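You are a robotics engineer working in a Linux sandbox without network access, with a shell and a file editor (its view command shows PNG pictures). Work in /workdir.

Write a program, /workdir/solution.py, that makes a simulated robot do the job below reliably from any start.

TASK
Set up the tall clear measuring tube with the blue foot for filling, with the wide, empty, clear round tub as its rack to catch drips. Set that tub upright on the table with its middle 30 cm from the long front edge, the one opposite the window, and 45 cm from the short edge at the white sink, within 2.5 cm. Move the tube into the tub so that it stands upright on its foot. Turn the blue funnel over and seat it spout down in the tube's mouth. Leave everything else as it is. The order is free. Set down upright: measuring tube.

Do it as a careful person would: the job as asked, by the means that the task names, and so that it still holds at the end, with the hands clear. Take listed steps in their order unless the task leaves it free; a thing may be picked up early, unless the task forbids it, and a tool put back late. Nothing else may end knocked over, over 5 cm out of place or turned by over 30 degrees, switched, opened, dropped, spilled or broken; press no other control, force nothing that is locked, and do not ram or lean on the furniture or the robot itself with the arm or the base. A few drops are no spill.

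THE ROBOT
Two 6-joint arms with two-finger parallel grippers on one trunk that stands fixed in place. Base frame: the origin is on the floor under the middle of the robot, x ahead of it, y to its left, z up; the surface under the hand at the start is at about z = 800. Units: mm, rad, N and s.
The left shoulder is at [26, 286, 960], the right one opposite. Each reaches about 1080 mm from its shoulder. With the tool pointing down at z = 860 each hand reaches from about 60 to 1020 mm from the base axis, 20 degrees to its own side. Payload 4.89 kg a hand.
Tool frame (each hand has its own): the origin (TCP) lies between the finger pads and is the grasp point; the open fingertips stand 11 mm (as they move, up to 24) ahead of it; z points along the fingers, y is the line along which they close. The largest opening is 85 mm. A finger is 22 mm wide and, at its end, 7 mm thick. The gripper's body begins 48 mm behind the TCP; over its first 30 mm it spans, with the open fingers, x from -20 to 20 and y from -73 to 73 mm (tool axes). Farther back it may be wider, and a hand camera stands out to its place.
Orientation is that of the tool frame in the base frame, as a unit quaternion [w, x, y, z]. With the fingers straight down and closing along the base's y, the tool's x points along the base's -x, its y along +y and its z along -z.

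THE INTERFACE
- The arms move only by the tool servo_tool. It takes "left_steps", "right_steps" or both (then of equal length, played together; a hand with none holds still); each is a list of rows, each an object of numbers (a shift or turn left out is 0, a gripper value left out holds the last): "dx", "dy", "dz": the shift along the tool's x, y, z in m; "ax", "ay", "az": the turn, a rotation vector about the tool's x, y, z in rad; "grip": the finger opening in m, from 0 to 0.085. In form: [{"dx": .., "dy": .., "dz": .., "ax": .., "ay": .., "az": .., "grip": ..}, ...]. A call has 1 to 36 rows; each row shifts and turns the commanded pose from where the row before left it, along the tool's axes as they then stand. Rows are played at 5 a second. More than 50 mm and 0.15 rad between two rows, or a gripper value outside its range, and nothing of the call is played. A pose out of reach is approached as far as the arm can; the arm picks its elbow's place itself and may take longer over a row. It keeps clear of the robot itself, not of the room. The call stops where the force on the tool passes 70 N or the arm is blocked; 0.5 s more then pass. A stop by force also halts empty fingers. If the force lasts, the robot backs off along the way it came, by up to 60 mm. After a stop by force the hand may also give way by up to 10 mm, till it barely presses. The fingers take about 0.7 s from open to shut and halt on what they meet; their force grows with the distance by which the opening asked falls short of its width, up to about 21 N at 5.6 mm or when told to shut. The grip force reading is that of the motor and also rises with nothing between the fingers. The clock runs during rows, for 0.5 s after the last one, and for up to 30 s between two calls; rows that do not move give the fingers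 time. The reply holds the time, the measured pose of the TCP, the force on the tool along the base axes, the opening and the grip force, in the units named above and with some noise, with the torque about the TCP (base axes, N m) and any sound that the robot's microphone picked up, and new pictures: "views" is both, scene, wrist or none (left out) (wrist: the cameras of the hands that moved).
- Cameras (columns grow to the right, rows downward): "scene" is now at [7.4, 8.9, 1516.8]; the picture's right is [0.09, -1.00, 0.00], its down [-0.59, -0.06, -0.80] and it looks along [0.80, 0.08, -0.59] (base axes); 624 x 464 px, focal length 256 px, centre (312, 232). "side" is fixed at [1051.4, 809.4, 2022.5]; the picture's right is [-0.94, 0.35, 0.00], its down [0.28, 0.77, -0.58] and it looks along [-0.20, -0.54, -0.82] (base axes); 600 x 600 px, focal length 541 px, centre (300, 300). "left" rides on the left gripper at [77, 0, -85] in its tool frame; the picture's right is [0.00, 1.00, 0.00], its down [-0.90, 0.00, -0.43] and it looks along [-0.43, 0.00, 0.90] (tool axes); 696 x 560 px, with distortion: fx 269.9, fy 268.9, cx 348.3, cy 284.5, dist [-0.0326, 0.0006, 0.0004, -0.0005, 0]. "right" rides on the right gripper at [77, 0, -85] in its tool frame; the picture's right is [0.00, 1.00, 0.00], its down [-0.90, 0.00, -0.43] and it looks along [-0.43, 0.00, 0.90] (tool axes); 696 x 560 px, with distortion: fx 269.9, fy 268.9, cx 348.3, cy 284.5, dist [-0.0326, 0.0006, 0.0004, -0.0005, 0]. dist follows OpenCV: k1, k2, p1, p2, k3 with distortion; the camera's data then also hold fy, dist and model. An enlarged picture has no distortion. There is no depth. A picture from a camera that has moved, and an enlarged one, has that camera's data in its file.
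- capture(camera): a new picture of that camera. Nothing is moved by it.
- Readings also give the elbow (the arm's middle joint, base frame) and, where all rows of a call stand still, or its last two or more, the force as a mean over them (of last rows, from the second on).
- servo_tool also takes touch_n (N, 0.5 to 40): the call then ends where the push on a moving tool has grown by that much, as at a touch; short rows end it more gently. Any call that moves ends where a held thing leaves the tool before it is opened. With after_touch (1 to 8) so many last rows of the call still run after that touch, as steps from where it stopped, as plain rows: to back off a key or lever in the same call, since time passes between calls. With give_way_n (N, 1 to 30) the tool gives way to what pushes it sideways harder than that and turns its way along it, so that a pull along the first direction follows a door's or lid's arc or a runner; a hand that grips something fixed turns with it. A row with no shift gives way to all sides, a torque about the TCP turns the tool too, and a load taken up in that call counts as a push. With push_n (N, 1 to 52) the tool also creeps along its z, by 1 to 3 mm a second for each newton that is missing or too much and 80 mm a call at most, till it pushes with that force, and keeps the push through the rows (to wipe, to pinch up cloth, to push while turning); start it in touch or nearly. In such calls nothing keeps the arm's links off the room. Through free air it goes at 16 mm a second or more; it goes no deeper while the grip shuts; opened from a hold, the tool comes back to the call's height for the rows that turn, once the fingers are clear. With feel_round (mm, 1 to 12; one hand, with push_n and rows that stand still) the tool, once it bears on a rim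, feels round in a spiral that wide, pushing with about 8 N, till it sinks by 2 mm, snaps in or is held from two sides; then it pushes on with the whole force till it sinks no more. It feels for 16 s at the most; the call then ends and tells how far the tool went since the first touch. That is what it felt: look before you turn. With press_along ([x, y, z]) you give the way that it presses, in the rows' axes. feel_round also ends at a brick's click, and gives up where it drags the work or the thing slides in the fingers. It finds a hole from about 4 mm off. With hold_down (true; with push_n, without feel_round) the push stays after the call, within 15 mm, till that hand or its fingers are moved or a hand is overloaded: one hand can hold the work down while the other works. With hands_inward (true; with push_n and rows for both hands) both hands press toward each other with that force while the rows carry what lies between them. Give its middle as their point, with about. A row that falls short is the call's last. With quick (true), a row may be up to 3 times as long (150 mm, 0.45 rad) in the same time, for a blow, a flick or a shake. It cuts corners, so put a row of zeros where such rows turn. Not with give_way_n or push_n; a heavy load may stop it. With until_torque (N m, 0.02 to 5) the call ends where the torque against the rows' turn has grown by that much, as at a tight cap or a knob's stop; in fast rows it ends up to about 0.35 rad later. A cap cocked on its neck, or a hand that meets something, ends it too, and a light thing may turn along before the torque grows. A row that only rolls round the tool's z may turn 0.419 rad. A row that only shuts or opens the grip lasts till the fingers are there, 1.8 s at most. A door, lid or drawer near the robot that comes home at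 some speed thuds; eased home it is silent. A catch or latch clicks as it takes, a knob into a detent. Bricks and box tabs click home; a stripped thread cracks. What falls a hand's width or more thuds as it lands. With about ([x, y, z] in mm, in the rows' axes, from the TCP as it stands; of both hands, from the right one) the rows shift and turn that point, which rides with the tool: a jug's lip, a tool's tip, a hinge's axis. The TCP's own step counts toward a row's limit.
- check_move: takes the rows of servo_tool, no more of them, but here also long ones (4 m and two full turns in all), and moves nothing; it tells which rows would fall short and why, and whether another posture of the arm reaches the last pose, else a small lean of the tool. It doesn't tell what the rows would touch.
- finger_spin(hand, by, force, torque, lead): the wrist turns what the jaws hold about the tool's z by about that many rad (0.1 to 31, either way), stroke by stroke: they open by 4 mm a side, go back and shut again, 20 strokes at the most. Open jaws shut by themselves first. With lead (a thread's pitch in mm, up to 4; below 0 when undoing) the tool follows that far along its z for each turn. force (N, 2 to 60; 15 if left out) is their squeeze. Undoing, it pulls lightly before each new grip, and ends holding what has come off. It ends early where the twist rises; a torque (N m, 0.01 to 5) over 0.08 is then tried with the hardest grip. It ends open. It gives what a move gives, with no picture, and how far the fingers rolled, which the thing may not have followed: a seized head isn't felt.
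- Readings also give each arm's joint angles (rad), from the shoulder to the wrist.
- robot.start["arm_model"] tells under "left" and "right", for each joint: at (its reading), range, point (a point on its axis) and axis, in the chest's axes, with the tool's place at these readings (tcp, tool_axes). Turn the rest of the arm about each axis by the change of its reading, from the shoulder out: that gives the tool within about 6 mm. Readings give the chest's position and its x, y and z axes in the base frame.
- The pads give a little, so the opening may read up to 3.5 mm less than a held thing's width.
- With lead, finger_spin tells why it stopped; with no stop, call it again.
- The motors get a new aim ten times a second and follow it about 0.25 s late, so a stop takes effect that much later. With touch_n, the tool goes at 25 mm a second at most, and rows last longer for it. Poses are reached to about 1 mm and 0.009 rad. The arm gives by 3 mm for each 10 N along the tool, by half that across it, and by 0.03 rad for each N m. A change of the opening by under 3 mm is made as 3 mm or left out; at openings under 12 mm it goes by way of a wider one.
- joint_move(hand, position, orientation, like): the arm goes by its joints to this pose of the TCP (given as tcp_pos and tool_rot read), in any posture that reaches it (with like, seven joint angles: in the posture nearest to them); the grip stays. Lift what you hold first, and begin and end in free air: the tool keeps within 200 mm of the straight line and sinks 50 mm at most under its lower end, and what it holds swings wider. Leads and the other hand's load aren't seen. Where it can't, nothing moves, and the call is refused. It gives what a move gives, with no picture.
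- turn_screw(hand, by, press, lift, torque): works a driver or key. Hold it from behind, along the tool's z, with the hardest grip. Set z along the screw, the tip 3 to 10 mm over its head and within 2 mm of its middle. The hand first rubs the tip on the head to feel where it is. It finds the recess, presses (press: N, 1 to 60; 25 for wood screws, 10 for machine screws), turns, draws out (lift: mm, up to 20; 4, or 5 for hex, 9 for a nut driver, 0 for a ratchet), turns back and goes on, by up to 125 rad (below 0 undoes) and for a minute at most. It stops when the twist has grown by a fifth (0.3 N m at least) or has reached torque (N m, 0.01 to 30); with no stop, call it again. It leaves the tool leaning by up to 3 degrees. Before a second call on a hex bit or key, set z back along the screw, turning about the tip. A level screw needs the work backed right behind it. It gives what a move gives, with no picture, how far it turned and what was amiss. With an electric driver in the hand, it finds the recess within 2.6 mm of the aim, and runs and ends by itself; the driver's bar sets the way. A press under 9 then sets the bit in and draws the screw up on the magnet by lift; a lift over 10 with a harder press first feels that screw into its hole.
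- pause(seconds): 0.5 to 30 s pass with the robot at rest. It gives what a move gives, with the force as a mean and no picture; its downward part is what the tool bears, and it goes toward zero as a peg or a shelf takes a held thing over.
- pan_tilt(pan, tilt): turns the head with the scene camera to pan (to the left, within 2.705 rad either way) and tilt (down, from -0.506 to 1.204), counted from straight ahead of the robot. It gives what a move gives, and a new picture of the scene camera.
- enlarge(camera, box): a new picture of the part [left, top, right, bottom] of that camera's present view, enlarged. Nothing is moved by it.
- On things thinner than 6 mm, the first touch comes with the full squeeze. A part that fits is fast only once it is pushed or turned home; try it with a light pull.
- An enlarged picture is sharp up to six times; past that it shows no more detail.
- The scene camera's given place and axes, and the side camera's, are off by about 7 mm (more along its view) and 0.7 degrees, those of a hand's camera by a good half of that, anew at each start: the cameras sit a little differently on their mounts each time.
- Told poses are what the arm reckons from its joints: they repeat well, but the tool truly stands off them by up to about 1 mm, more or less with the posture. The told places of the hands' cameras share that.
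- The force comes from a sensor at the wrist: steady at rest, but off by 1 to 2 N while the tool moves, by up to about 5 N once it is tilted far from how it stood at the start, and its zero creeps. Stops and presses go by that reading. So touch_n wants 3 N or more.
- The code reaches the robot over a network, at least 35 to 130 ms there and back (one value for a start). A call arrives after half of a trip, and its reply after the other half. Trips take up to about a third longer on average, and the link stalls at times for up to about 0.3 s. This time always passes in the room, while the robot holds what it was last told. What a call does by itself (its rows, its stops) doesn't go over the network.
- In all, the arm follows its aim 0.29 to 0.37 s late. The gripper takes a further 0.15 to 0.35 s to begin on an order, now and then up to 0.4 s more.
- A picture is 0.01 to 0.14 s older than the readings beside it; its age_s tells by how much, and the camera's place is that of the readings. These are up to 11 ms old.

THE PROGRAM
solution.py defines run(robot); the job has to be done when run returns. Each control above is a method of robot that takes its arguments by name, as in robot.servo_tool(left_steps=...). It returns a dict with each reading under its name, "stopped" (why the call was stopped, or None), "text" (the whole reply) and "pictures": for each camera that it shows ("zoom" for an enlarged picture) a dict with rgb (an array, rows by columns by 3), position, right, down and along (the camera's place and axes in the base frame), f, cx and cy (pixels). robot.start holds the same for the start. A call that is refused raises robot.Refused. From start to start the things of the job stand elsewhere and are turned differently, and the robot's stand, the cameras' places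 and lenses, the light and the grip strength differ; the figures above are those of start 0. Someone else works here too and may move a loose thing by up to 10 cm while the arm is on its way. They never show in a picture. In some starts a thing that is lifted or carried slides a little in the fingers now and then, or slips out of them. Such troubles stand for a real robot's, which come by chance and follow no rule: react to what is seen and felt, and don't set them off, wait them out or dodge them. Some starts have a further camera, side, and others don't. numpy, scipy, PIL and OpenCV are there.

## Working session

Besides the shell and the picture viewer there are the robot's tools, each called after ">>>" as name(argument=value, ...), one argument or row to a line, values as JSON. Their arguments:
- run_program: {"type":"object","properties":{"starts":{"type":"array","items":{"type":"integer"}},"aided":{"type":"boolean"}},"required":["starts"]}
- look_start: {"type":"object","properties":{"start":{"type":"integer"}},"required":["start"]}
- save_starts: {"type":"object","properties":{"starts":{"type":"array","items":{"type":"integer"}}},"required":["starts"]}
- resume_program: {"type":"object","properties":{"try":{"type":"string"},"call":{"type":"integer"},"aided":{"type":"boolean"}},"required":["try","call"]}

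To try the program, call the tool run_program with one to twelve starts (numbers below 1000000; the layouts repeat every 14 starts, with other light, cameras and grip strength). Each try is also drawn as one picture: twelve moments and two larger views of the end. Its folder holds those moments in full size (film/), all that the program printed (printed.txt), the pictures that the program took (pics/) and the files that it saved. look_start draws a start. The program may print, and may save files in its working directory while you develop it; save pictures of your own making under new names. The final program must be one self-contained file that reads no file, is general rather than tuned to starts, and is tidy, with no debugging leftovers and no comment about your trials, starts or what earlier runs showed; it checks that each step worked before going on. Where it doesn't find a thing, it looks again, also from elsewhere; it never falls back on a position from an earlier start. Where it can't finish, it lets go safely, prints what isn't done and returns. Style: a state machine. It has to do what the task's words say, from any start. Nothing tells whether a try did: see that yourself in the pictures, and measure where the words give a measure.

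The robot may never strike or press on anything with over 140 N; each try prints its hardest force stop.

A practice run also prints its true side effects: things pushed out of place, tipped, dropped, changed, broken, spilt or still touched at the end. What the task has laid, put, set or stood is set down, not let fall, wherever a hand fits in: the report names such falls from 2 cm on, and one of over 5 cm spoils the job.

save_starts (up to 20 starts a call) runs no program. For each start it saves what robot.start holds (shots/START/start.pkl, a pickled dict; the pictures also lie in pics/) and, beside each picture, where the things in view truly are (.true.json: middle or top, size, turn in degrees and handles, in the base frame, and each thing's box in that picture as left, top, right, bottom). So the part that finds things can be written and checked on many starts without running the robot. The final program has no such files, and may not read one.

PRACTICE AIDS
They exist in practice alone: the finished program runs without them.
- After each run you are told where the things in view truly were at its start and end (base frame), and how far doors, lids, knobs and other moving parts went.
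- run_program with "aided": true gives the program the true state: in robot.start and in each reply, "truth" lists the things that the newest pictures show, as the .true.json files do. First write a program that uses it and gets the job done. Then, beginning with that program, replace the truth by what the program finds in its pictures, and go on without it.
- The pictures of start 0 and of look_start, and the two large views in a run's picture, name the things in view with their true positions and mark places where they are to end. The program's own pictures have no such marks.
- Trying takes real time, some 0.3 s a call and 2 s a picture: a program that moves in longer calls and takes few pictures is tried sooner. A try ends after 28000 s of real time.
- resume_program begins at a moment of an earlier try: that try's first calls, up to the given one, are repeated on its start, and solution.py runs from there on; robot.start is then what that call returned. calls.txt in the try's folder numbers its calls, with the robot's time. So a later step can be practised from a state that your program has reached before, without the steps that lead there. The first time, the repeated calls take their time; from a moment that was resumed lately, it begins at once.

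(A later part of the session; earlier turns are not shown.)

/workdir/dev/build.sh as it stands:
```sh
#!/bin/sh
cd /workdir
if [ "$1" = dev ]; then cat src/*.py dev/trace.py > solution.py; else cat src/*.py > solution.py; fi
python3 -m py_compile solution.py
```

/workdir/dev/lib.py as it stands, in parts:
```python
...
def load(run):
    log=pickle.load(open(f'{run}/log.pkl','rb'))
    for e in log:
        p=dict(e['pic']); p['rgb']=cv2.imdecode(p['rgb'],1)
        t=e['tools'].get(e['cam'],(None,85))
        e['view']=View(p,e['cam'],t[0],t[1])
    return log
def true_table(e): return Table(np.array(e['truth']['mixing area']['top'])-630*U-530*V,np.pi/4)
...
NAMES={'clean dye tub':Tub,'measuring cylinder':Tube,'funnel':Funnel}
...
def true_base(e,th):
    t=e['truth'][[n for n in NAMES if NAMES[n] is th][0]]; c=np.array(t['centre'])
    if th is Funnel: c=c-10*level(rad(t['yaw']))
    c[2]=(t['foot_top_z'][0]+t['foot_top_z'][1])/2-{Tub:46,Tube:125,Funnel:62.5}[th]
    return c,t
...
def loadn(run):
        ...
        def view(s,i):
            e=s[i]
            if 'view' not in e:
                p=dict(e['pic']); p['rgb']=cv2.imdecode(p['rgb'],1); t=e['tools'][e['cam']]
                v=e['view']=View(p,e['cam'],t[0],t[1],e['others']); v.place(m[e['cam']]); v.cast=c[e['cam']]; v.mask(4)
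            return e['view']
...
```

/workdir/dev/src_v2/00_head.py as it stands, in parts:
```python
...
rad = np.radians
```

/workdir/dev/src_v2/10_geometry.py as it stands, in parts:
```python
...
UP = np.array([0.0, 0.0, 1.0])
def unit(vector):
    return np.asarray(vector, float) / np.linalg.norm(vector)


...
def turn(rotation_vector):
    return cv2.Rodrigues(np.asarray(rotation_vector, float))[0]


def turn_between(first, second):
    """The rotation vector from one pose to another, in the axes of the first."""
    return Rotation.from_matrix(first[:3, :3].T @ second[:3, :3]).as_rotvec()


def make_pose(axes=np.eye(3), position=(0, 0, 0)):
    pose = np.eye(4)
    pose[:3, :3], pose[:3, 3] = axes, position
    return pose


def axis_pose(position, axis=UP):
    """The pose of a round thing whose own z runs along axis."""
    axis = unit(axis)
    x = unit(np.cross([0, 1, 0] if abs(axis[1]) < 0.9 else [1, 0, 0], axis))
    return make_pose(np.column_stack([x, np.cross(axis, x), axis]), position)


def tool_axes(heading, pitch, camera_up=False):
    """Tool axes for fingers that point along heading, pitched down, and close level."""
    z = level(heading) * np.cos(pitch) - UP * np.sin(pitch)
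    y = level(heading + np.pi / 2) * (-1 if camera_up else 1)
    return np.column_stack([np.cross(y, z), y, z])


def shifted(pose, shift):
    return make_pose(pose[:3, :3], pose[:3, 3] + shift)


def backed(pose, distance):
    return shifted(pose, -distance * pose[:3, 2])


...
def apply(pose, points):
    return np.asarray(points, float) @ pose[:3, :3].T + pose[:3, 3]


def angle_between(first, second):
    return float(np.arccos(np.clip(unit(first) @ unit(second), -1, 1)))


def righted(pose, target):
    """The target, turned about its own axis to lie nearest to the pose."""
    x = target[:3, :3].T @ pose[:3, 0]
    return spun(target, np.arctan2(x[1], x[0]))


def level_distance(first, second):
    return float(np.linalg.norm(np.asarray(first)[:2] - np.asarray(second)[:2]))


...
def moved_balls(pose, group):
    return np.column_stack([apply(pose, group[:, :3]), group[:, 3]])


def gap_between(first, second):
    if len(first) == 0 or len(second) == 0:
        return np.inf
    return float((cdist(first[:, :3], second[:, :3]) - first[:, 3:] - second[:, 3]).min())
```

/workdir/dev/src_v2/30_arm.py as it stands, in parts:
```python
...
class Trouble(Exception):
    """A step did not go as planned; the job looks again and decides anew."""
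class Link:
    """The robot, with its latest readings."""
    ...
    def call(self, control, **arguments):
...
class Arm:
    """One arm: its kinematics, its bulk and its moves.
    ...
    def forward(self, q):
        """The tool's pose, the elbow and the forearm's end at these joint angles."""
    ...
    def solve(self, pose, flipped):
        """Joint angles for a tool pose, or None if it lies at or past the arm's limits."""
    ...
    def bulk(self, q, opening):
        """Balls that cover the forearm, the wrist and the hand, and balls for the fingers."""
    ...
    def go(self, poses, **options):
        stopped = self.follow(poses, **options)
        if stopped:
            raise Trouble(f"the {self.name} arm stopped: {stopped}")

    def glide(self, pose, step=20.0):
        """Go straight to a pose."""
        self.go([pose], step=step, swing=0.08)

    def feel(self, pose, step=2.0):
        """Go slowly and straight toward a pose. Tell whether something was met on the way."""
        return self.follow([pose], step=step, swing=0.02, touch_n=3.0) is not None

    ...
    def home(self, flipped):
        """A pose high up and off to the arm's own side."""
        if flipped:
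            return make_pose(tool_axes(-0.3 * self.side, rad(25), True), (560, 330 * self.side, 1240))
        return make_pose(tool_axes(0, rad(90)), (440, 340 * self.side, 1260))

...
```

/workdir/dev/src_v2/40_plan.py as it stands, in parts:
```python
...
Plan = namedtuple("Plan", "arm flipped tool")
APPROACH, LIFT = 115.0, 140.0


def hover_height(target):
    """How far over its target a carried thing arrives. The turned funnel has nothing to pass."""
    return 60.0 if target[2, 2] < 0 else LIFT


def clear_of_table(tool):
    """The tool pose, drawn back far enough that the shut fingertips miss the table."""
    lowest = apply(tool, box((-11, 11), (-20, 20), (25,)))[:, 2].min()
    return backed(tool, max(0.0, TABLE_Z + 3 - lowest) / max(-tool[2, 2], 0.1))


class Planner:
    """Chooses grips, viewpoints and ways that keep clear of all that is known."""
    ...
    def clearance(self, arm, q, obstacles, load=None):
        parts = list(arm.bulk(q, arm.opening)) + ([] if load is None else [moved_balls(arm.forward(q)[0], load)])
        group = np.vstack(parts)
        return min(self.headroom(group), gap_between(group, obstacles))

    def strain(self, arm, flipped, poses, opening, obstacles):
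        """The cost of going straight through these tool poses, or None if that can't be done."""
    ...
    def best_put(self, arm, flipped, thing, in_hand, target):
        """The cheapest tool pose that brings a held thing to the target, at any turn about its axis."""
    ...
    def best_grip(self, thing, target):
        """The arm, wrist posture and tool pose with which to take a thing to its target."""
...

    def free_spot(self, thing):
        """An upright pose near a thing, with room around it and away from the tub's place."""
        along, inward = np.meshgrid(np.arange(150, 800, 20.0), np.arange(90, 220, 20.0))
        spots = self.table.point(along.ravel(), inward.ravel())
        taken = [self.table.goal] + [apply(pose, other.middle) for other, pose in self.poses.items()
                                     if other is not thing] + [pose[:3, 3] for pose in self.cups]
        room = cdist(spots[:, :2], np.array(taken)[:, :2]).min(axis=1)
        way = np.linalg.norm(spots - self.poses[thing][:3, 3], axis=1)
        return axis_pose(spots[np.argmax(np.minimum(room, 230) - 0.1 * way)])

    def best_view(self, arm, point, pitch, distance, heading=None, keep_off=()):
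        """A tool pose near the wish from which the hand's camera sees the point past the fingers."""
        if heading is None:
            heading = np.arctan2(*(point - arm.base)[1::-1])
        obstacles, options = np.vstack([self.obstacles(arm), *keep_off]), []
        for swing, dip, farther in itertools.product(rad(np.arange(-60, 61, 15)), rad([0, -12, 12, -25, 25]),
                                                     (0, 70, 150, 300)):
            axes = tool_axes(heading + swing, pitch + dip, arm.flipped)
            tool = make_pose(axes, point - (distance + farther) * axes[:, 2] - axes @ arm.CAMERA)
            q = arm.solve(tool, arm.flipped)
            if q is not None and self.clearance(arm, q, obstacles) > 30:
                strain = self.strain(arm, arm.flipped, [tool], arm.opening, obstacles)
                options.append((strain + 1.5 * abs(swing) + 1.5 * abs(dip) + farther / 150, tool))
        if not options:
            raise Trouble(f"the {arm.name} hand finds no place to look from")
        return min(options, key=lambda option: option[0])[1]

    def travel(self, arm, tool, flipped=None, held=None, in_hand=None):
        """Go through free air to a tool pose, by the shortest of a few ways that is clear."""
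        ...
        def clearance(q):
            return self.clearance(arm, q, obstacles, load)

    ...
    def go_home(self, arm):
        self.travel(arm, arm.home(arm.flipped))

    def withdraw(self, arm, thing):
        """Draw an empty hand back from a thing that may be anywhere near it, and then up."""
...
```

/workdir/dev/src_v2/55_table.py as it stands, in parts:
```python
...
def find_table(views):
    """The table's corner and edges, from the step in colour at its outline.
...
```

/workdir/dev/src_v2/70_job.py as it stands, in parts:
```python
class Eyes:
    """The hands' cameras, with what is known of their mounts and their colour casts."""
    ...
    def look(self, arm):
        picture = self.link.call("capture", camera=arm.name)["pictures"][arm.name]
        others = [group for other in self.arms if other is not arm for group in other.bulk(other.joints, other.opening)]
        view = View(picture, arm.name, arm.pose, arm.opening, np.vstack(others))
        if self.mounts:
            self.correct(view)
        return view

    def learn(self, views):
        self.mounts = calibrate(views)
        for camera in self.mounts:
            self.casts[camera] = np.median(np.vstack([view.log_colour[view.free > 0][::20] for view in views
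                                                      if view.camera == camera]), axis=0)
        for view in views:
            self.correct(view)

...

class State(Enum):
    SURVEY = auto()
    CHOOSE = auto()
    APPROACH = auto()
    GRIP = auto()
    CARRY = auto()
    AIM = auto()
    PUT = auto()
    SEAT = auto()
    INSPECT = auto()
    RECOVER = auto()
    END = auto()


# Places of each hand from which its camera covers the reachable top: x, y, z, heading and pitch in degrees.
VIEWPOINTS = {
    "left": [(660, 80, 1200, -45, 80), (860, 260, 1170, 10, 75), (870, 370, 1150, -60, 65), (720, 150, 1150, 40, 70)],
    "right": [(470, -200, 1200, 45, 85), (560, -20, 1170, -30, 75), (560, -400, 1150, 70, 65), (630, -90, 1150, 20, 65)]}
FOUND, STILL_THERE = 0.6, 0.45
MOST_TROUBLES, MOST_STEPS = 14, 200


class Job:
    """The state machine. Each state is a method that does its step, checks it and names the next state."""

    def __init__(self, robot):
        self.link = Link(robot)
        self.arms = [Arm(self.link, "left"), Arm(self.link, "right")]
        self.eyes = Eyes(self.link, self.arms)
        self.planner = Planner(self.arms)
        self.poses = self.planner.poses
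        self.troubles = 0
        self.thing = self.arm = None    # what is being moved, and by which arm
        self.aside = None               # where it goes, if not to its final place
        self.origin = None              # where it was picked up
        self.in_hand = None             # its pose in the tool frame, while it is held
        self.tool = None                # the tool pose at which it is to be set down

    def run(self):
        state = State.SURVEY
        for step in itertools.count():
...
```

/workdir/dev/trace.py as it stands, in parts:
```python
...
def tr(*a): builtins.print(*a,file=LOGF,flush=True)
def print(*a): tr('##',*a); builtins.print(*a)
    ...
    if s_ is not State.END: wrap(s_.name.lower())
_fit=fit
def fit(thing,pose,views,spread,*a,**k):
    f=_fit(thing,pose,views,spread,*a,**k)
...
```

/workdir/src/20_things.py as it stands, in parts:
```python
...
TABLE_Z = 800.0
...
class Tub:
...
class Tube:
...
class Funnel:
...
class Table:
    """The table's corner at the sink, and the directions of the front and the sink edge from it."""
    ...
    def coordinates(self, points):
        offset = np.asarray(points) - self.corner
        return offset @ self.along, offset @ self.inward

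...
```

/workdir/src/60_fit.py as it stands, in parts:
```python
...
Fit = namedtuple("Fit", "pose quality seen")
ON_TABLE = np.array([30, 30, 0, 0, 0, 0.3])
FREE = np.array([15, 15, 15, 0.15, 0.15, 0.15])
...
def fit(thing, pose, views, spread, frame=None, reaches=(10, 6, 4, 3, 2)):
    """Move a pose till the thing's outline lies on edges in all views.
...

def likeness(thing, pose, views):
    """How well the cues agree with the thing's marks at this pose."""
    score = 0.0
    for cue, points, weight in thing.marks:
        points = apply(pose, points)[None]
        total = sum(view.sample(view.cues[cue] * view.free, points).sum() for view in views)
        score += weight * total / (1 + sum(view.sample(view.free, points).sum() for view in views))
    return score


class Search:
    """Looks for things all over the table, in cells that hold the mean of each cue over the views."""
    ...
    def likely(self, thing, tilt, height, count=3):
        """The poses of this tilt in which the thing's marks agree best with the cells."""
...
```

```bash
cd /workdir && python3 - <<'E'
def sub(f,a,b,n=1):
    s=open(f).read(); assert s.count(a)>=1,(f,a); open(f,'w').write(s.replace(a,b) if n==0 else s.replace(a,b,n))
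f='src/40_plan.py'
s=open(f).read()
a=s.index('APPROACH, LIFT'); b=s.index('def clear_of_table')
s=s[:a]+'''APPROACH, LIFT = 115.0, 70.0


def hover_height(thing):
    """How far over its target a carried thing arrives. The tube has to pass the tub's rim."""
    return 135.0 if thing is Tube else 60.0


'''+s[b:]
s=s.replace("hover_height(target)","hover_height(thing)")
a=s.index('    def free_spot'); b=s.index('    def best_view')
s=s[:a]+'''    def strip(self):
        """Places on the strip along the front edge, where only the job's own things stand."""
        along, inward = np.meshgrid(np.arange(150, 1000, 20.0), np.arange(90, 200, 20.0))
        return self.table.point(along.ravel(), inward.ravel())

    def free_spots(self, thing):
        """Upright poses with room around them and away from the tub's place, the best and nearest first."""
        spots = self.strip()
        taken = [self.table.goal] + [pose[:3, 3] for pose in self.cups]
        taken += [apply(pose, other.middle) for other, pose in self.poses.items() if other is not thing]
        room = cdist(spots[:, :2], np.array(taken)[:, :2]).min(axis=1)
        way = np.linalg.norm(spots - self.poses[thing][:3, 3], axis=1)
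        return [axis_pose(spots[i]) for i in np.argsort(0.1 * way - np.minimum(room, 230)) if room[i] > 150]

    def way_nearer(self, arm):
        """A free shift along the table that brings the tub well nearer to the arm, or None."""
        pose, obstacles = self.poses[Tub], self.obstacles(arm, (Tub,))
        gain = level_distance(pose[:3, 3], arm.base) - np.linalg.norm((self.strip() - arm.base)[:, :2], axis=1)
        shifts = self.strip() - pose[:3, 3]
        merit = np.minimum(gain, 170) - 0.3 * np.linalg.norm(shifts, axis=1)
        for shift in shifts[np.argsort(-merit)][:np.count_nonzero(merit > 25)]:
            steps = np.outer(np.linspace(0.2, 1, 5), shift)
            swept = np.vstack([moved_balls(shifted(pose, step), Tub.bulk) for step in steps])
            way = [shifted(arm.pose, step) for step in steps] + [backed(shifted(arm.pose, shift), APPROACH)]
            if gap_between(swept, obstacles) > 35 and self.strain(arm, arm.flipped, way, Tub.opening, obstacles):
                return shift
        return None

'''+s[b:]
open(f,'w').write(s)

f='src/70_job.py'
s=open(f).read()
a=s.index('class State(Enum)')
s=s[:a]+'''class State(Enum):
    SURVEY = auto()
    CHOOSE = auto()
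    APPROACH = auto()
    GRIP = auto()
    SLIDE = auto()
    LIFT = auto()
    CARRY = auto()
    AIM = auto()
    PUT = auto()
    SEAT = auto()
    INSPECT = auto()
    RECOVER = auto()
    END = auto()


# Places of each hand from which its camera covers the reachable top: x, y, z, heading and pitch in degrees.
VIEWPOINTS = {
    "left": [(660, 80, 1200, -45, 80), (860, 260, 1170, 10, 75), (870, 370, 1150, -60, 65), (720, 150, 1150, 40, 70)],
    "right": [(470, -200, 1200, 45, 85), (560, -20, 1170, -30, 75), (560, -400, 1150, 70, 65), (630, -90, 1150, 20, 65)]}
STACK = [Tub, Tube, Funnel]
FOUND, STILL_THERE = 0.6, 0.45
MOST_TROUBLES, MOST_MOVES = 12, 20


class Job:
    """The state machine. Each state is a method that does its step, checks it and names the next state."""

    def __init__(self, robot):
        self.link = Link(robot)
        self.arms = [Arm(self.link, "left"), Arm(self.link, "right")]
        self.eyes = Eyes(self.link, self.arms)
        self.planner = Planner(self.arms)
        self.poses = self.planner.poses
        self.troubles = self.moves = 0
        self.thing = self.arm = None    # what is being moved, and by which arm
        self.aside = None               # where it goes, if not to its final place
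        self.backing_out = False        # whether it is set aside because of a trouble
        self.in_hand = None             # its pose in the tool frame, while it is held
        self.tool = None                # the tool pose at which it is to be set down

    def run(self):
        state = State.SURVEY
        while state is not State.END and self.troubles < MOST_TROUBLES + 4:
            try:
                state = getattr(self, state.name.lower())()
            except Trouble as trouble:
                print(f"{state.name.lower()}: {trouble}")
                self.troubles += 1
                state = State.RECOVER
        self.report()

    def report(self):
        steps = {"the tub is not at its place": self.tub_placed(),
                 "the tube does not stand in the tub": self.tube_in_tub(),
                 "the funnel is not seated in the tube": self.funnel_seated(),
                 "the last state could not be checked": not self.planner.unsure}
        undone = [words for words, done in steps.items() if not done]
        if undone:
            print("Not done: " + "; ".join(undone))
        else:
            print("Done: the tub is at its place, with the tube in it and the funnel seated.")

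    # -- what holds

    def upright(self, thing):
        return thing in self.poses and angle_between(self.poses[thing][:3, 2], UP) < rad(6)

    def tub_placed(self):
        allowed = 19 if self.tube_in_tub() else 10
        return self.upright(Tub) and level_distance(self.poses[Tub][:3, 3], self.planner.table.goal) < allowed

    def tube_in_tub(self):
        return (self.upright(Tub) and self.upright(Tube)
                and level_distance(self.poses[Tube][:3, 3], self.poses[Tub][:3, 3]) < Tub.floor_radius - 25)

    def mouth(self):
        return apply(self.poses[Tube], Tube.height * UP)

    def seated_pose(self):
        return axis_pose(self.mouth() + Funnel.seat * UP, -UP)

    def funnel_seated(self):
        if not self.upright(Tube) or Funnel not in self.poses:
            return False
        pose = self.poses[Funnel]
        return (angle_between(pose[:3, 2], -UP) < rad(14)
                and np.linalg.norm(apply(pose, Funnel.seat * UP) - self.mouth()) < 10)

    def holding(self):
        return self.in_hand is not None and self.arm.opening > self.thing.held_widths[0]

    def check_held(self):
        if not self.holding():
            raise Trouble(f"the {self.thing.name} is no longer in the hand")

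    def support(self):
        """The thing on which the one being moved is to rest, if any."""
        return None if self.aside is not None else {Tub: None, Tube: Tub, Funnel: Tube}[self.thing]

    def target(self):
        """The pose in which the thing is to be let go."""
        if self.aside is not None:
            return self.aside
        if self.thing is Tub:
            return axis_pose(self.planner.table.goal)
        if self.thing is Tube:
            return axis_pose(apply(self.poses[Tub], Tub.floor * UP))
        grip_height = 85.0 if self.in_hand is None else np.linalg.inv(self.in_hand)[2, 3]
        return axis_pose(self.mouth() + UP * (grip_height + 18), -UP)

    # -- seeing

    def look_from(self, arm, tool, flipped=None):
        self.planner.travel(arm, tool, flipped)
        return self.eyes.look(arm)

    def look_at_stack(self, arm, place, keep_off=()):
        point = np.array([place[0], place[1], TABLE_Z + 150])
        return self.look_from(arm, self.planner.best_view(arm, point, rad(42), 440, keep_off=keep_off))

    def sweep(self, attempt):
        """Pictures from all viewpoints. Each further attempt looks from other places."""
        views, swing = [], rad([0, 25, -25][attempt % 3])
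        for arm in self.arms:
            self.planner.go_home(arm)
        for arm in self.arms:
            for x, y, z, heading, pitch in VIEWPOINTS[arm.name]:
                axes = tool_axes(rad(heading) + swing, rad(pitch))
                for tool in (make_pose(axes, (x, y, z + rise)) for rise in (0, 60, 120)):
                    q = arm.solve(tool, False)
                    if q is not None and self.planner.clearance(arm, q, self.planner.obstacles(arm)) > 35:
                        views.append(self.look_from(arm, tool, flipped=False))
                        break
            self.planner.go_home(arm)
        return views

    def settled(self, thing, pose, views):
        """Fit a thing that rests on the table, or on the tub's floor."""
        if thing is Tube and pose[2, 2] > 0.99:
            inside = self.upright(Tub) and level_distance(pose[:3, 3], self.poses[Tub][:3, 3]) < Tub.floor_radius
            pose = shifted(pose, UP * (TABLE_Z + Tub.floor * inside - pose[2, 3]))
        return fit(thing, pose, views, ON_TABLE)

    def seated_fit(self, views):
        return fit(Funnel, self.seated_pose(), views, FREE, make_pose(position=self.mouth()))

    def confirm(self, thing, views, within):
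        """Make sure that a thing is still where it was, and give its pose as these views show it."""
        found = self.settled(thing, self.poses[thing], views)
        moved = np.linalg.norm(apply(found.pose, thing.middle) - apply(self.poses[thing], thing.middle))
        if found.quality < STILL_THERE or moved > within:
            raise Trouble(f"the {thing.name} is not seen where it should be")
        return found.pose

    def find_in_hand(self, views):
        """Make sure that the thing is still held, and follow it if it has slid between the fingers."""
        self.check_held()
        thing, tool = self.thing, self.arm.pose
        pose = tool @ self.in_hand
        found = fit_held(thing, pose, views, tool)
        if found.quality < 0.35:
            raise Trouble(f"it can't be seen how the {thing.name} sits in the hand")
        shift = apply(np.linalg.inv(pose) @ found.pose, thing.lead) - thing.lead
        if np.linalg.norm(shift * [1, 1, 0.6]) > 4.5 or angle_between(pose[:3, 2], found.pose[:3, 2]) > rad(4.5):
            self.in_hand = np.linalg.inv(tool) @ found.pose

    def find_all(self, views):
        """Look for the things all over the table. Give the names of those that are not found."""
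        search, missing = Search(views, self.planner.table), []
        self.planner.cups = [one.pose for one in search.fits(Cup, [(0, 0)]) if one.quality > STILL_THERE]
        for thing in STACK:
            fits = [self.settled(thing, one.pose, views) for one in search.fits(thing, thing.rests)]
            if thing is Funnel and self.upright(Tube):
                fits.append(self.seated_fit(views))
            best = max(fits, key=lambda one: one.quality, default=None)
            if best is not None and best.quality >= FOUND:
                self.poses[thing] = best.pose
            else:
                self.poses.pop(thing, None)
                missing.append(thing.name)
        return missing

    # -- the states

    def survey(self):
        """Find the table and the three things."""
        self.planner.unsure = True
        for attempt in range(3):
            views = self.sweep(self.troubles + attempt)
            if self.planner.table is None:
                self.eyes.learn(views)
                self.planner.table = find_table(views)
            missing = self.find_all(views)
            if not missing:
                self.planner.unsure = False
                return State.CHOOSE
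            print("survey: not found: " + ", ".join(missing))
        return State.END

    def choose(self):
        """Decide what to move next. Whatever is in the way is first set aside."""
        done = [self.tub_placed(), self.tube_in_tub(), self.funnel_seated()]
        if all(done) or self.moves >= MOST_MOVES:
            return State.END
        self.moves += 1
        self.thing, self.aside = STACK[done.index(False)], None
        place = moved_balls(axis_pose(self.planner.table.goal), Tub.bulk)
        for other in STACK[:done.index(False):-1]:
            in_tub = level_distance(apply(self.poses[other], other.middle), self.poses[Tub][:3, 3]) < 70
            if in_tub or (self.thing is Tub and gap_between(moved_balls(self.poses[other], other.bulk), place) < 8):
                self.thing = other
                self.aside = next(iter(self.planner.free_spots(other)), None)
                if self.aside is None:
                    raise Trouble(f"there is no room to set the {other.name} aside")
                break
        return State.APPROACH

    def approach(self):
        """Bring the open fingers around the thing, looking on the way that it has not been moved."""
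        thing, planner = self.thing, self.planner
        plan = planner.best_grip(thing, self.target())
        self.arm = arm = plan.arm
        grasp = np.linalg.inv(self.poses[thing]) @ plan.tool
        overview = planner.best_view(arm, apply(self.poses[thing], thing.middle), rad(65), 400)
        self.confirm(thing, [self.look_from(arm, overview)], within=12)
        arm.grip(thing.opening)
        near = self.look_from(arm, backed(plan.tool, APPROACH), plan.flipped)
        self.poses[thing] = self.confirm(thing, [near], within=12)
        for back in (70, 35, 0):
            arm.glide(backed(self.poses[thing] @ grasp, back))
            self.confirm(thing, [self.eyes.look(arm)], within=12)
        return State.GRIP

    def grip(self):
        thing, arm = self.thing, self.arm
        arm.grip(0)
        if not thing.held_widths[0] < arm.opening < thing.held_widths[1]:
            raise Trouble(f"the fingers shut to {arm.opening:.0f} mm, which does not fit the {thing.name}")
        self.in_hand = np.linalg.inv(arm.pose) @ self.poses[thing]
        leaning = angle_between(arm.pose[:3, 2], -UP) > rad(15)
        return State.SLIDE if thing is Tub and self.upright(Tub) and leaning else State.LIFT

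    def slide(self):
        """Draw a far tub along the table to where an upright hand can take it."""
        arm = self.arm
        shift = self.planner.way_nearer(arm)
        if shift is None:
            return State.LIFT
        end = shifted(arm.pose, shift)
        arm.go([shifted(arm.pose, 2 * UP), shifted(end, 2 * UP), end], step=12)
        self.check_held()
        self.let_go(shifted(self.poses[Tub], shift))
        return State.INSPECT

    def lift(self):
        arm = self.arm
        arm.glide(shifted(arm.pose, UP * LIFT), step=15)
        self.find_in_hand([self.eyes.look(arm)])
        return State.CARRY

    def carry(self):
        thing, arm = self.thing, self.arm
        self.tool = self.planner.best_put(arm, arm.flipped, thing, self.in_hand, self.target())[1]
        if self.tool is None:
            raise Trouble(f"the {thing.name} can't be set down as it sits in the hand")
        self.planner.travel(arm, shifted(self.tool, UP * hover_height(thing)), held=thing, in_hand=self.in_hand)
        return State.AIM

    def aim(self):
        """With the other hand watching, bring the thing just over its target."""
        thing, arm = self.thing, self.arm
        watcher = next(other for other in self.arms if other is not arm)
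        keep_off = [group for tool in (self.tool, backed(self.tool, APPROACH))
                    for group in arm.bulk(arm.solve(tool, arm.flipped), thing.opening)]
        self.poses[thing] = arm.pose @ self.in_hand
        watched = self.look_at_stack(watcher, self.target()[:3, 3], keep_off)
        for last in (False, True):
            self.find_in_hand([watched, self.eyes.look(arm)])
            if self.support():
                self.confirm(self.support(), [watched], within=10)
            tool = righted(arm.pose @ self.in_hand, self.target()) @ np.linalg.inv(self.in_hand)
            if np.linalg.norm(turn_between(self.tool, tool)) > rad(12) or arm.solve(tool, arm.flipped) is None:
                arm.glide(shifted(arm.pose, UP * max(0, self.tool[2, 3] + hover_height(thing) - arm.pose[2, 3])))
                self.planner.go_home(watcher)
                print(f"aim: the {thing.name} has turned in the hand")
                self.troubles += 1
                return State.CARRY if self.troubles < MOST_TROUBLES else State.RECOVER
            self.tool = tool
            arm.glide(shifted(tool, UP * (34 if self.support() is Tube else 20)), step=15)
            if not last:
                watched = self.eyes.look(watcher)
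        return State.SEAT if self.support() is Tube else State.PUT

    def put(self):
        """Lower the thing till it stands, and let go. A touch that comes early has to be felt twice."""
        arm = self.arm
        for _ in range(6):
            before = arm.pose[2, 3]
            touched = arm.feel(shifted(self.tool, -16 * UP))
            self.check_held()
            if not touched:
                break
            if arm.pose[2, 3] < self.tool[2, 3] + 5 or arm.pose[2, 3] > before - 2.5:
                self.let_go(righted(arm.pose @ self.in_hand, self.target()))
                return State.RECOVER if self.backing_out else State.INSPECT
        raise Trouble(f"the {self.thing.name} did not touch down where it should")

    def seat(self):
        """Lead the spout into the mouth, and let the cone sink on the parting fingers till the tube has it."""
        arm = self.arm
        for across, ahead in ((0, 0), (0, -6), (0, 6), (-6, 0), (6, 0)):
            tool = self.tool @ make_pose(position=(0, across, ahead))
            arm.glide(shifted(tool, 32 * UP))
            arm.feel(tool, step=3)
            self.check_held()
            if arm.pose[2, 3] < tool[2, 3] + 8:
                self.poses[Funnel], self.in_hand = self.seated_pose(), None
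                arm.grip(*np.arange(arm.opening + 3, 47, 4))
                arm.glide(shifted(tool, -30 * UP), step=2)
                arm.grip(72)
                arm.glide(backed(arm.pose, APPROACH))
                return State.INSPECT
            arm.glide(shifted(tool, 32 * UP))
        raise Trouble("the spout did not enter the tube")

    def let_go(self, pose):
        """Open the fingers on a thing that stands at this pose, and draw them back."""
        self.poses[self.thing], self.in_hand = pose, None
        self.arm.grip(self.thing.opening)
        self.arm.glide(backed(self.arm.pose, APPROACH))

    def inspect(self):
        """Look with both hands at what has been set down, and at what it stands on."""
        place = self.poses[self.thing][:3, 3]
        views = [self.look_at_stack(arm, place) for arm in sorted(self.arms, key=lambda arm: arm is self.arm)]
        for thing in STACK[:STACK.index(self.thing) + 1] if self.aside is None else [self.thing]:
            if thing is Funnel and self.aside is None:
                found = self.seated_fit(views)
                if found.quality < STILL_THERE:
                    raise Trouble("the funnel is not seen in the tube")
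                self.poses[Funnel] = found.pose
            else:
                self.poses[thing] = self.confirm(thing, views, within=20)
        for arm in self.arms:
            self.planner.go_home(arm)
        self.arm = None
        return State.CHOOSE

    def recover(self):
        """Set down what is held, draw the hand away, and look at everything anew."""
        thing, arm, planner = self.thing, self.arm, self.planner
        self.link.call("pause", seconds=1.5)
        if self.holding() and not self.backing_out:
            self.backing_out = True
            arm.glide(shifted(arm.pose, 50 * UP))
            self.poses[thing] = arm.pose @ self.in_hand
            planner.go_home(next(other for other in self.arms if other is not arm))
            for self.aside in planner.free_spots(thing)[:60]:
                if planner.best_put(arm, arm.flipped, thing, self.in_hand, self.aside)[1] is not None:
                    return State.CARRY
        if self.holding():
            arm.feel(shifted(arm.pose, UP * (TABLE_Z - arm.pose[2, 3])), step=5)
        self.in_hand, self.backing_out = None, False
        if arm is not None:
            self.arm = None
            arm.grip(max(arm.opening, thing.opening))
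            planner.withdraw(arm, thing)
        planner.unsure = True
        if self.troubles < MOST_TROUBLES:
            return State.SURVEY
        for arm in self.arms:
            planner.go_home(arm)
        return State.END


def run(robot):
    Job(robot).run()
'''
open(f,'w').write(s)
sub('src/60_fit.py','''def likeness(''','''def fit_held(thing, pose, views, tool):
    """Fit a thing between the fingers, where it can slide along its axis and swing about the pinch."""
    x = unit(np.cross(tool[:3, 1], pose[:3, 2]))
    frame = make_pose(np.column_stack([x, np.cross(pose[:3, 2], x), pose[:3, 2]]), tool[:3, 3])
    spread = np.array([2.5, 1.5, 10, thing.sag, 0.25, 0.05])
    found = fit(thing, pose, views, spread, frame)
    if found.quality >= 0.7:
        return found
    swings = [axis * angle for axis in np.eye(3)[spread[3:] > 0.1] for angle in rad([-8, 8, -18, 18, -32, 32])]
    starts = [frame @ make_pose(turn(swing), UP * slide) @ np.linalg.inv(frame) @ pose
              for swing in [np.zeros(3)] + swings for slide in (0, -15, 15)]
    best = max((fit(thing, start, views, spread, frame) for start in starts),
               key=lambda one: one.quality * min(1, one.seen / max(found.seen, 1)))
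    return best if best.quality > found.quality + 0.15 else found


def likeness(''')
E
cat > dev/sim.py <<'E'
# offline kinematic simulator: perfect vision, no physics
exec(open('dev/lib.py').read())
import io,contextlib
START=pickle.load(open('shots/0/start.pkl','rb'))
class R:
    start=START
    class Refused(Exception): pass
    def pause(s,**k): return {}
def setq(arm,q):
    p=arm.forward(q)[0]; x,y,z,w=Rotation.from_matrix(p[:3,:3]).as_quat(); r=arm.link.readings
    r[arm.name+'_tool_rot']=[w,x,y,z]; r[arm.name+'_tcp_pos']=p[:3,3]; r[arm.name+'_joint angles']=np.insert(q,2,0)
J=[None]; PATH=[]; STATES=[]
def follow(s,poses,**k):
    j=J[0]; poses=list(poses)
    if k.get('touch_n'): poses=[j.tool]
    for p in poses:
        q=s.solve(p,s.flipped)
        if q is None: return 'it fell short'
        setq(s,q)
        if j.arm is s and j.in_hand is not None: PATH.append((j.thing,p@j.in_hand))
    return 'touch' if k.get('touch_n') and j.support() is not Tube else None
Arm.follow=follow
def grip(s,*o): s.link.readings[s.name+'_width']=o[-1] if o[-1]>0 else np.mean(J[0].thing.held_widths)
Arm.grip=grip
Arm.flip=lambda s: setq(s,s.solve(s.home(not s.flipped),not s.flipped))
Eyes.look=lambda s,a: None
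Job.confirm=lambda s,t,v,within: s.poses[t]
Job.find_in_hand=lambda s,v: None
Job.seated_fit=lambda s,v: Fit(s.seated_pose(),1,99)
def find_all(s,views):
    if not s.poses: s.poses.update(s.initial)
    return []
Job.find_all=find_all
for st in State:
    if st is State.END: continue
    def w(f,n):
        def g(s):
            r=f(s); STATES.append(n+(':'+s.arm.name[0]+'uf'[s.arm.flipped] if n=='grip' else '')); return r
        return g
    setattr(Job,st.name.lower(),w(getattr(Job,st.name.lower()),st.name.lower()))
def simulate(table,poses,cups=(),most=2):
    global MOST_TROUBLES; MOST_TROUBLES=most
    j=J[0]=Job(R()); j.planner.table=table; j.initial=poses; j.planner.cups=list(cups); PATH.clear(); STATES.clear(); out=io.StringIO()
    with contextlib.redirect_stdout(out): j.run()
    return j,out.getvalue().strip().split('\n')
def layout(n):
    import json
    th={}
    for f in glob.glob(f'shots/{n}/pics/*.true.json'):
        for t in json.load(open(f))['things']: th[t['name']]=t
    T=Table(np.array(th['mixing area']['top'])-630*U-530*V,np.pi/4)
    return T,{v:axis_pose([*th[k]['centre'][:2],800]) for k,v in NAMES.items()},[axis_pose(T.point(670,350))]
def stats(T):
    o=''
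    for th in STACK:
        m=np.array([apply(p,th.middle) for t,p in PATH if t is th])
        if len(m):
            a,i=T.coordinates(m); o+=f' {th.name} in{i.min():.0f}..{i.max():.0f} z{m[:,2].max()-800-th.middle[2]:.0f} len{np.linalg.norm(np.diff(m,axis=0),axis=1).sum():.0f}'
    return o
if __name__=='__main__' and sys.argv[0].endswith('sim.py'):
    for n in range(14):
        T,P,C=layout(n); t=time.time(); j,out=simulate(T,P,C)
        print(n,[s for s in STATES if s.startswith(('grip','slide'))],stats(T),out[:-1],out[-1][:8],round(time.time()-t))
E
python3 dev/sim.py
```

```text
0 ['grip:lu', 'grip:ru', 'grip:lu']  tub in77..300 z70 len363 tube in182..300 z208 len467 funnel in60..360 z617 len1188 [] Done: th 2
1 ['grip:lu', 'grip:ru', 'grip:lu']  tub in117..300 z70 len344 tube in114..300 z208 len507 funnel in72..355 z517 len1004 [] Done: th 2
2 ['grip:lu', 'grip:ru', 'grip:lu']  tub in169..300 z218 len677 tube in108..300 z147 len535 funnel in83..366 z617 len1170 [] Done: th 2
3 ['grip:lu', 'grip:ru', 'grip:lu']  tub in75..300 z139 len691 tube in114..300 z141 len489 funnel in72..360 z517 len1016 [] Done: th 2
4 ['grip:lu', 'grip:ru', 'grip:lu']  tub in50..300 z139 len564 tube in66..300 z140 len548 funnel in106..367 z617 len1082 [] Done: th 2
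5 ['grip:lu', 'grip:ru', 'grip:lu']  tub in101..300 z139 len589 tube in217..300 z208 len493 funnel in73..362 z517 len1022 [] Done: th 2
6 ['grip:lu', 'grip:lu', 'grip:lu']  tub in177..300 z149 len562 tube in197..300 z150 len555 funnel in57..362 z617 len1147 [] Done: th 2
7 ['grip:lu', 'slide', 'grip:lu', 'grip:ru', 'grip:lf']  tub in72..300 z228 len885 tube in185..300 z146 len501 funnel in151..300 z466 len666 [] Done: th 2
8 ['grip:lu', 'grip:ru', 'grip:lu']  tub in156..300 z149 len680 tube in140..300 z154 len421 funnel in41..362 z517 len1072 [] Done: th 2
9 ['grip:lu', 'grip:ru', 'grip:lu']  tub in92..300 z139 len537 tube in246..300 z208 len483 funnel in58..360 z517 len1047 [] Done: th 2
10 ['grip:ru', 'grip:lu', 'grip:lu']  tub in267..300 z70 len152 tube in171..300 z152 len418 funnel in61..375 z617 len1236 [] Done: th 2
11 ['grip:lu', 'slide', 'grip:lu', 'grip:ru', 'grip:lf']  tub in84..300 z149 len774 tube in133..300 z151 len401 funnel in76..300 z466 len690 [] Done: th 2
12 ['grip:lu', 'grip:ru', 'grip:lu']  tub in155..300 z218 len700 tube in191..300 z146 len488 funnel in70..352 z617 len1055 [] Done: th 2
13 ['grip:lu', 'grip:lu', 'grip:lu']  tub in124..300 z149 len690 tube in161..300 z152 len493 funnel in89..379 z517 len1064 [] Done: th 2
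```

```bash
cd /workdir && cat > dev/t24.py <<'E'
exec(open('dev/lib.py').read())
for n in [0,2,3,5,8,10,11]:
    log=loadn(f'runs/012_start{n}'); vs=[log.view(i) for i in range(8)]; T=true_table(log[0]); S=Search(vs,T); out=f'{n}'; t=time.time()
    for th in (Tub,Tube,Funnel):
        c,_=true_base(log[0],th); good=[];bad=[]
        for rest in th.rests:
            for p in S.likely(th,*rest):
                f=fit(th,p,vs,ON_TABLE); l=likeness(th,f.pose,vs)
                (good if rest[0]==0 and level_distance(f.pose[:3,3],c)<8 else bad).append((round(f.quality*100),round(l*100),rest[0],round(level_distance(f.pose[:3,3],c))))
        out+=f' | {max(good)} {sorted([b for b in bad if b[1]>16])[-2:]}'
    print(out,round(time.time()-t))
E
python3 dev/t24.py; sed -i 's/if not NOW\[0\].startswith(.survey.) or f.quality>0.55:/if not QUIET[0] and (not NOW[0].startswith("survey") or f.quality>0.55):/' dev/trace.py
python3 - <<'E'
f='/workdir/dev/trace.py'; s=open(f).read()
s=s.replace("_fit=fit\n","""QUIET=[False]
_fh=fit_held
def fit_held(thing,pose,views,tool):
    QUIET[0]=True; f=_fh(thing,pose,views,tool); QUIET[0]=False
    tr('     held',thing.__name__,'pic',len(LOG)-1,'n',len(views),'q %.2f'%f.quality,'seen',f.seen,'lead',apply(f.pose,thing.lead),'d',apply(f.pose,thing.lead)-apply(pose,thing.lead),'turn %.1f'%np.degrees(angle_between(f.pose[:3,2],pose[:3,2])))
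    return f
_fit=fit
""")
open(f,'w').write(s)
E
dev/build.sh dev
```

```text
0 | (97, 60, 0, 1) [(42, 18, 72, 88), (55, 18, 180, 760)] | (87, 79, 0, 0) [(31, 35, 93, 24), (40, 37, 93, 26)] | (94, 74, 0, 1) [(28, 38, 113, 31), (34, 39, 113, 32)] 2
2 | (94, 45, 0, 1) [] | (78, 76, 0, 0) [(33, 39, 93, 1143), (33, 43, 0, 416)] | (96, 79, 0, 1) [(30, 37, 113, 31), (33, 46, 113, 30)] 2
3 | (97, 50, 0, 1) [(31, 17, 72, 389), (40, 17, 180, 688)] | (81, 81, 0, 1) [(32, 43, 93, 284), (35, 43, 93, 25)] | (96, 81, 0, 2) [(33, 52, 0, 20), (35, 46, 113, 31)] 2
5 | (97, 55, 0, 2) [(28, 18, 72, 284), (34, 17, 180, 721)] | (79, 89, 0, 1) [(30, 41, 0, 338), (31, 46, 93, 305)] | (95, 81, 0, 2) [(33, 52, 0, 20), (36, 45, 113, 32)] 2
8 | (98, 53, 0, 1) [(31, 17, 72, 205), (46, 18, 72, 80)] | (92, 82, 0, 1) [(34, 41, 93, 1018), (34, 44, 93, 1022)] | (95, 74, 0, 2) [(25, 40, 0, 22), (29, 39, 113, 36)] 2
10 | (99, 66, 0, 2) [] | (93, 86, 0, 2) [(33, 43, 93, 1012), (39, 32, 93, 980)] | (94, 76, 0, 3) [(24, 43, 113, 30), (32, 40, 113, 31)] 2
11 | (96, 45, 0, 2) [(26, 19, 72, 328), (53, 19, 72, 980)] | (94, 89, 0, 1) [(28, 39, 0, 245), (37, 43, 0, 348)] | (95, 76, 0, 1) [(39, 47, 113, 36), (40, 49, 113, 35)] 2
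```

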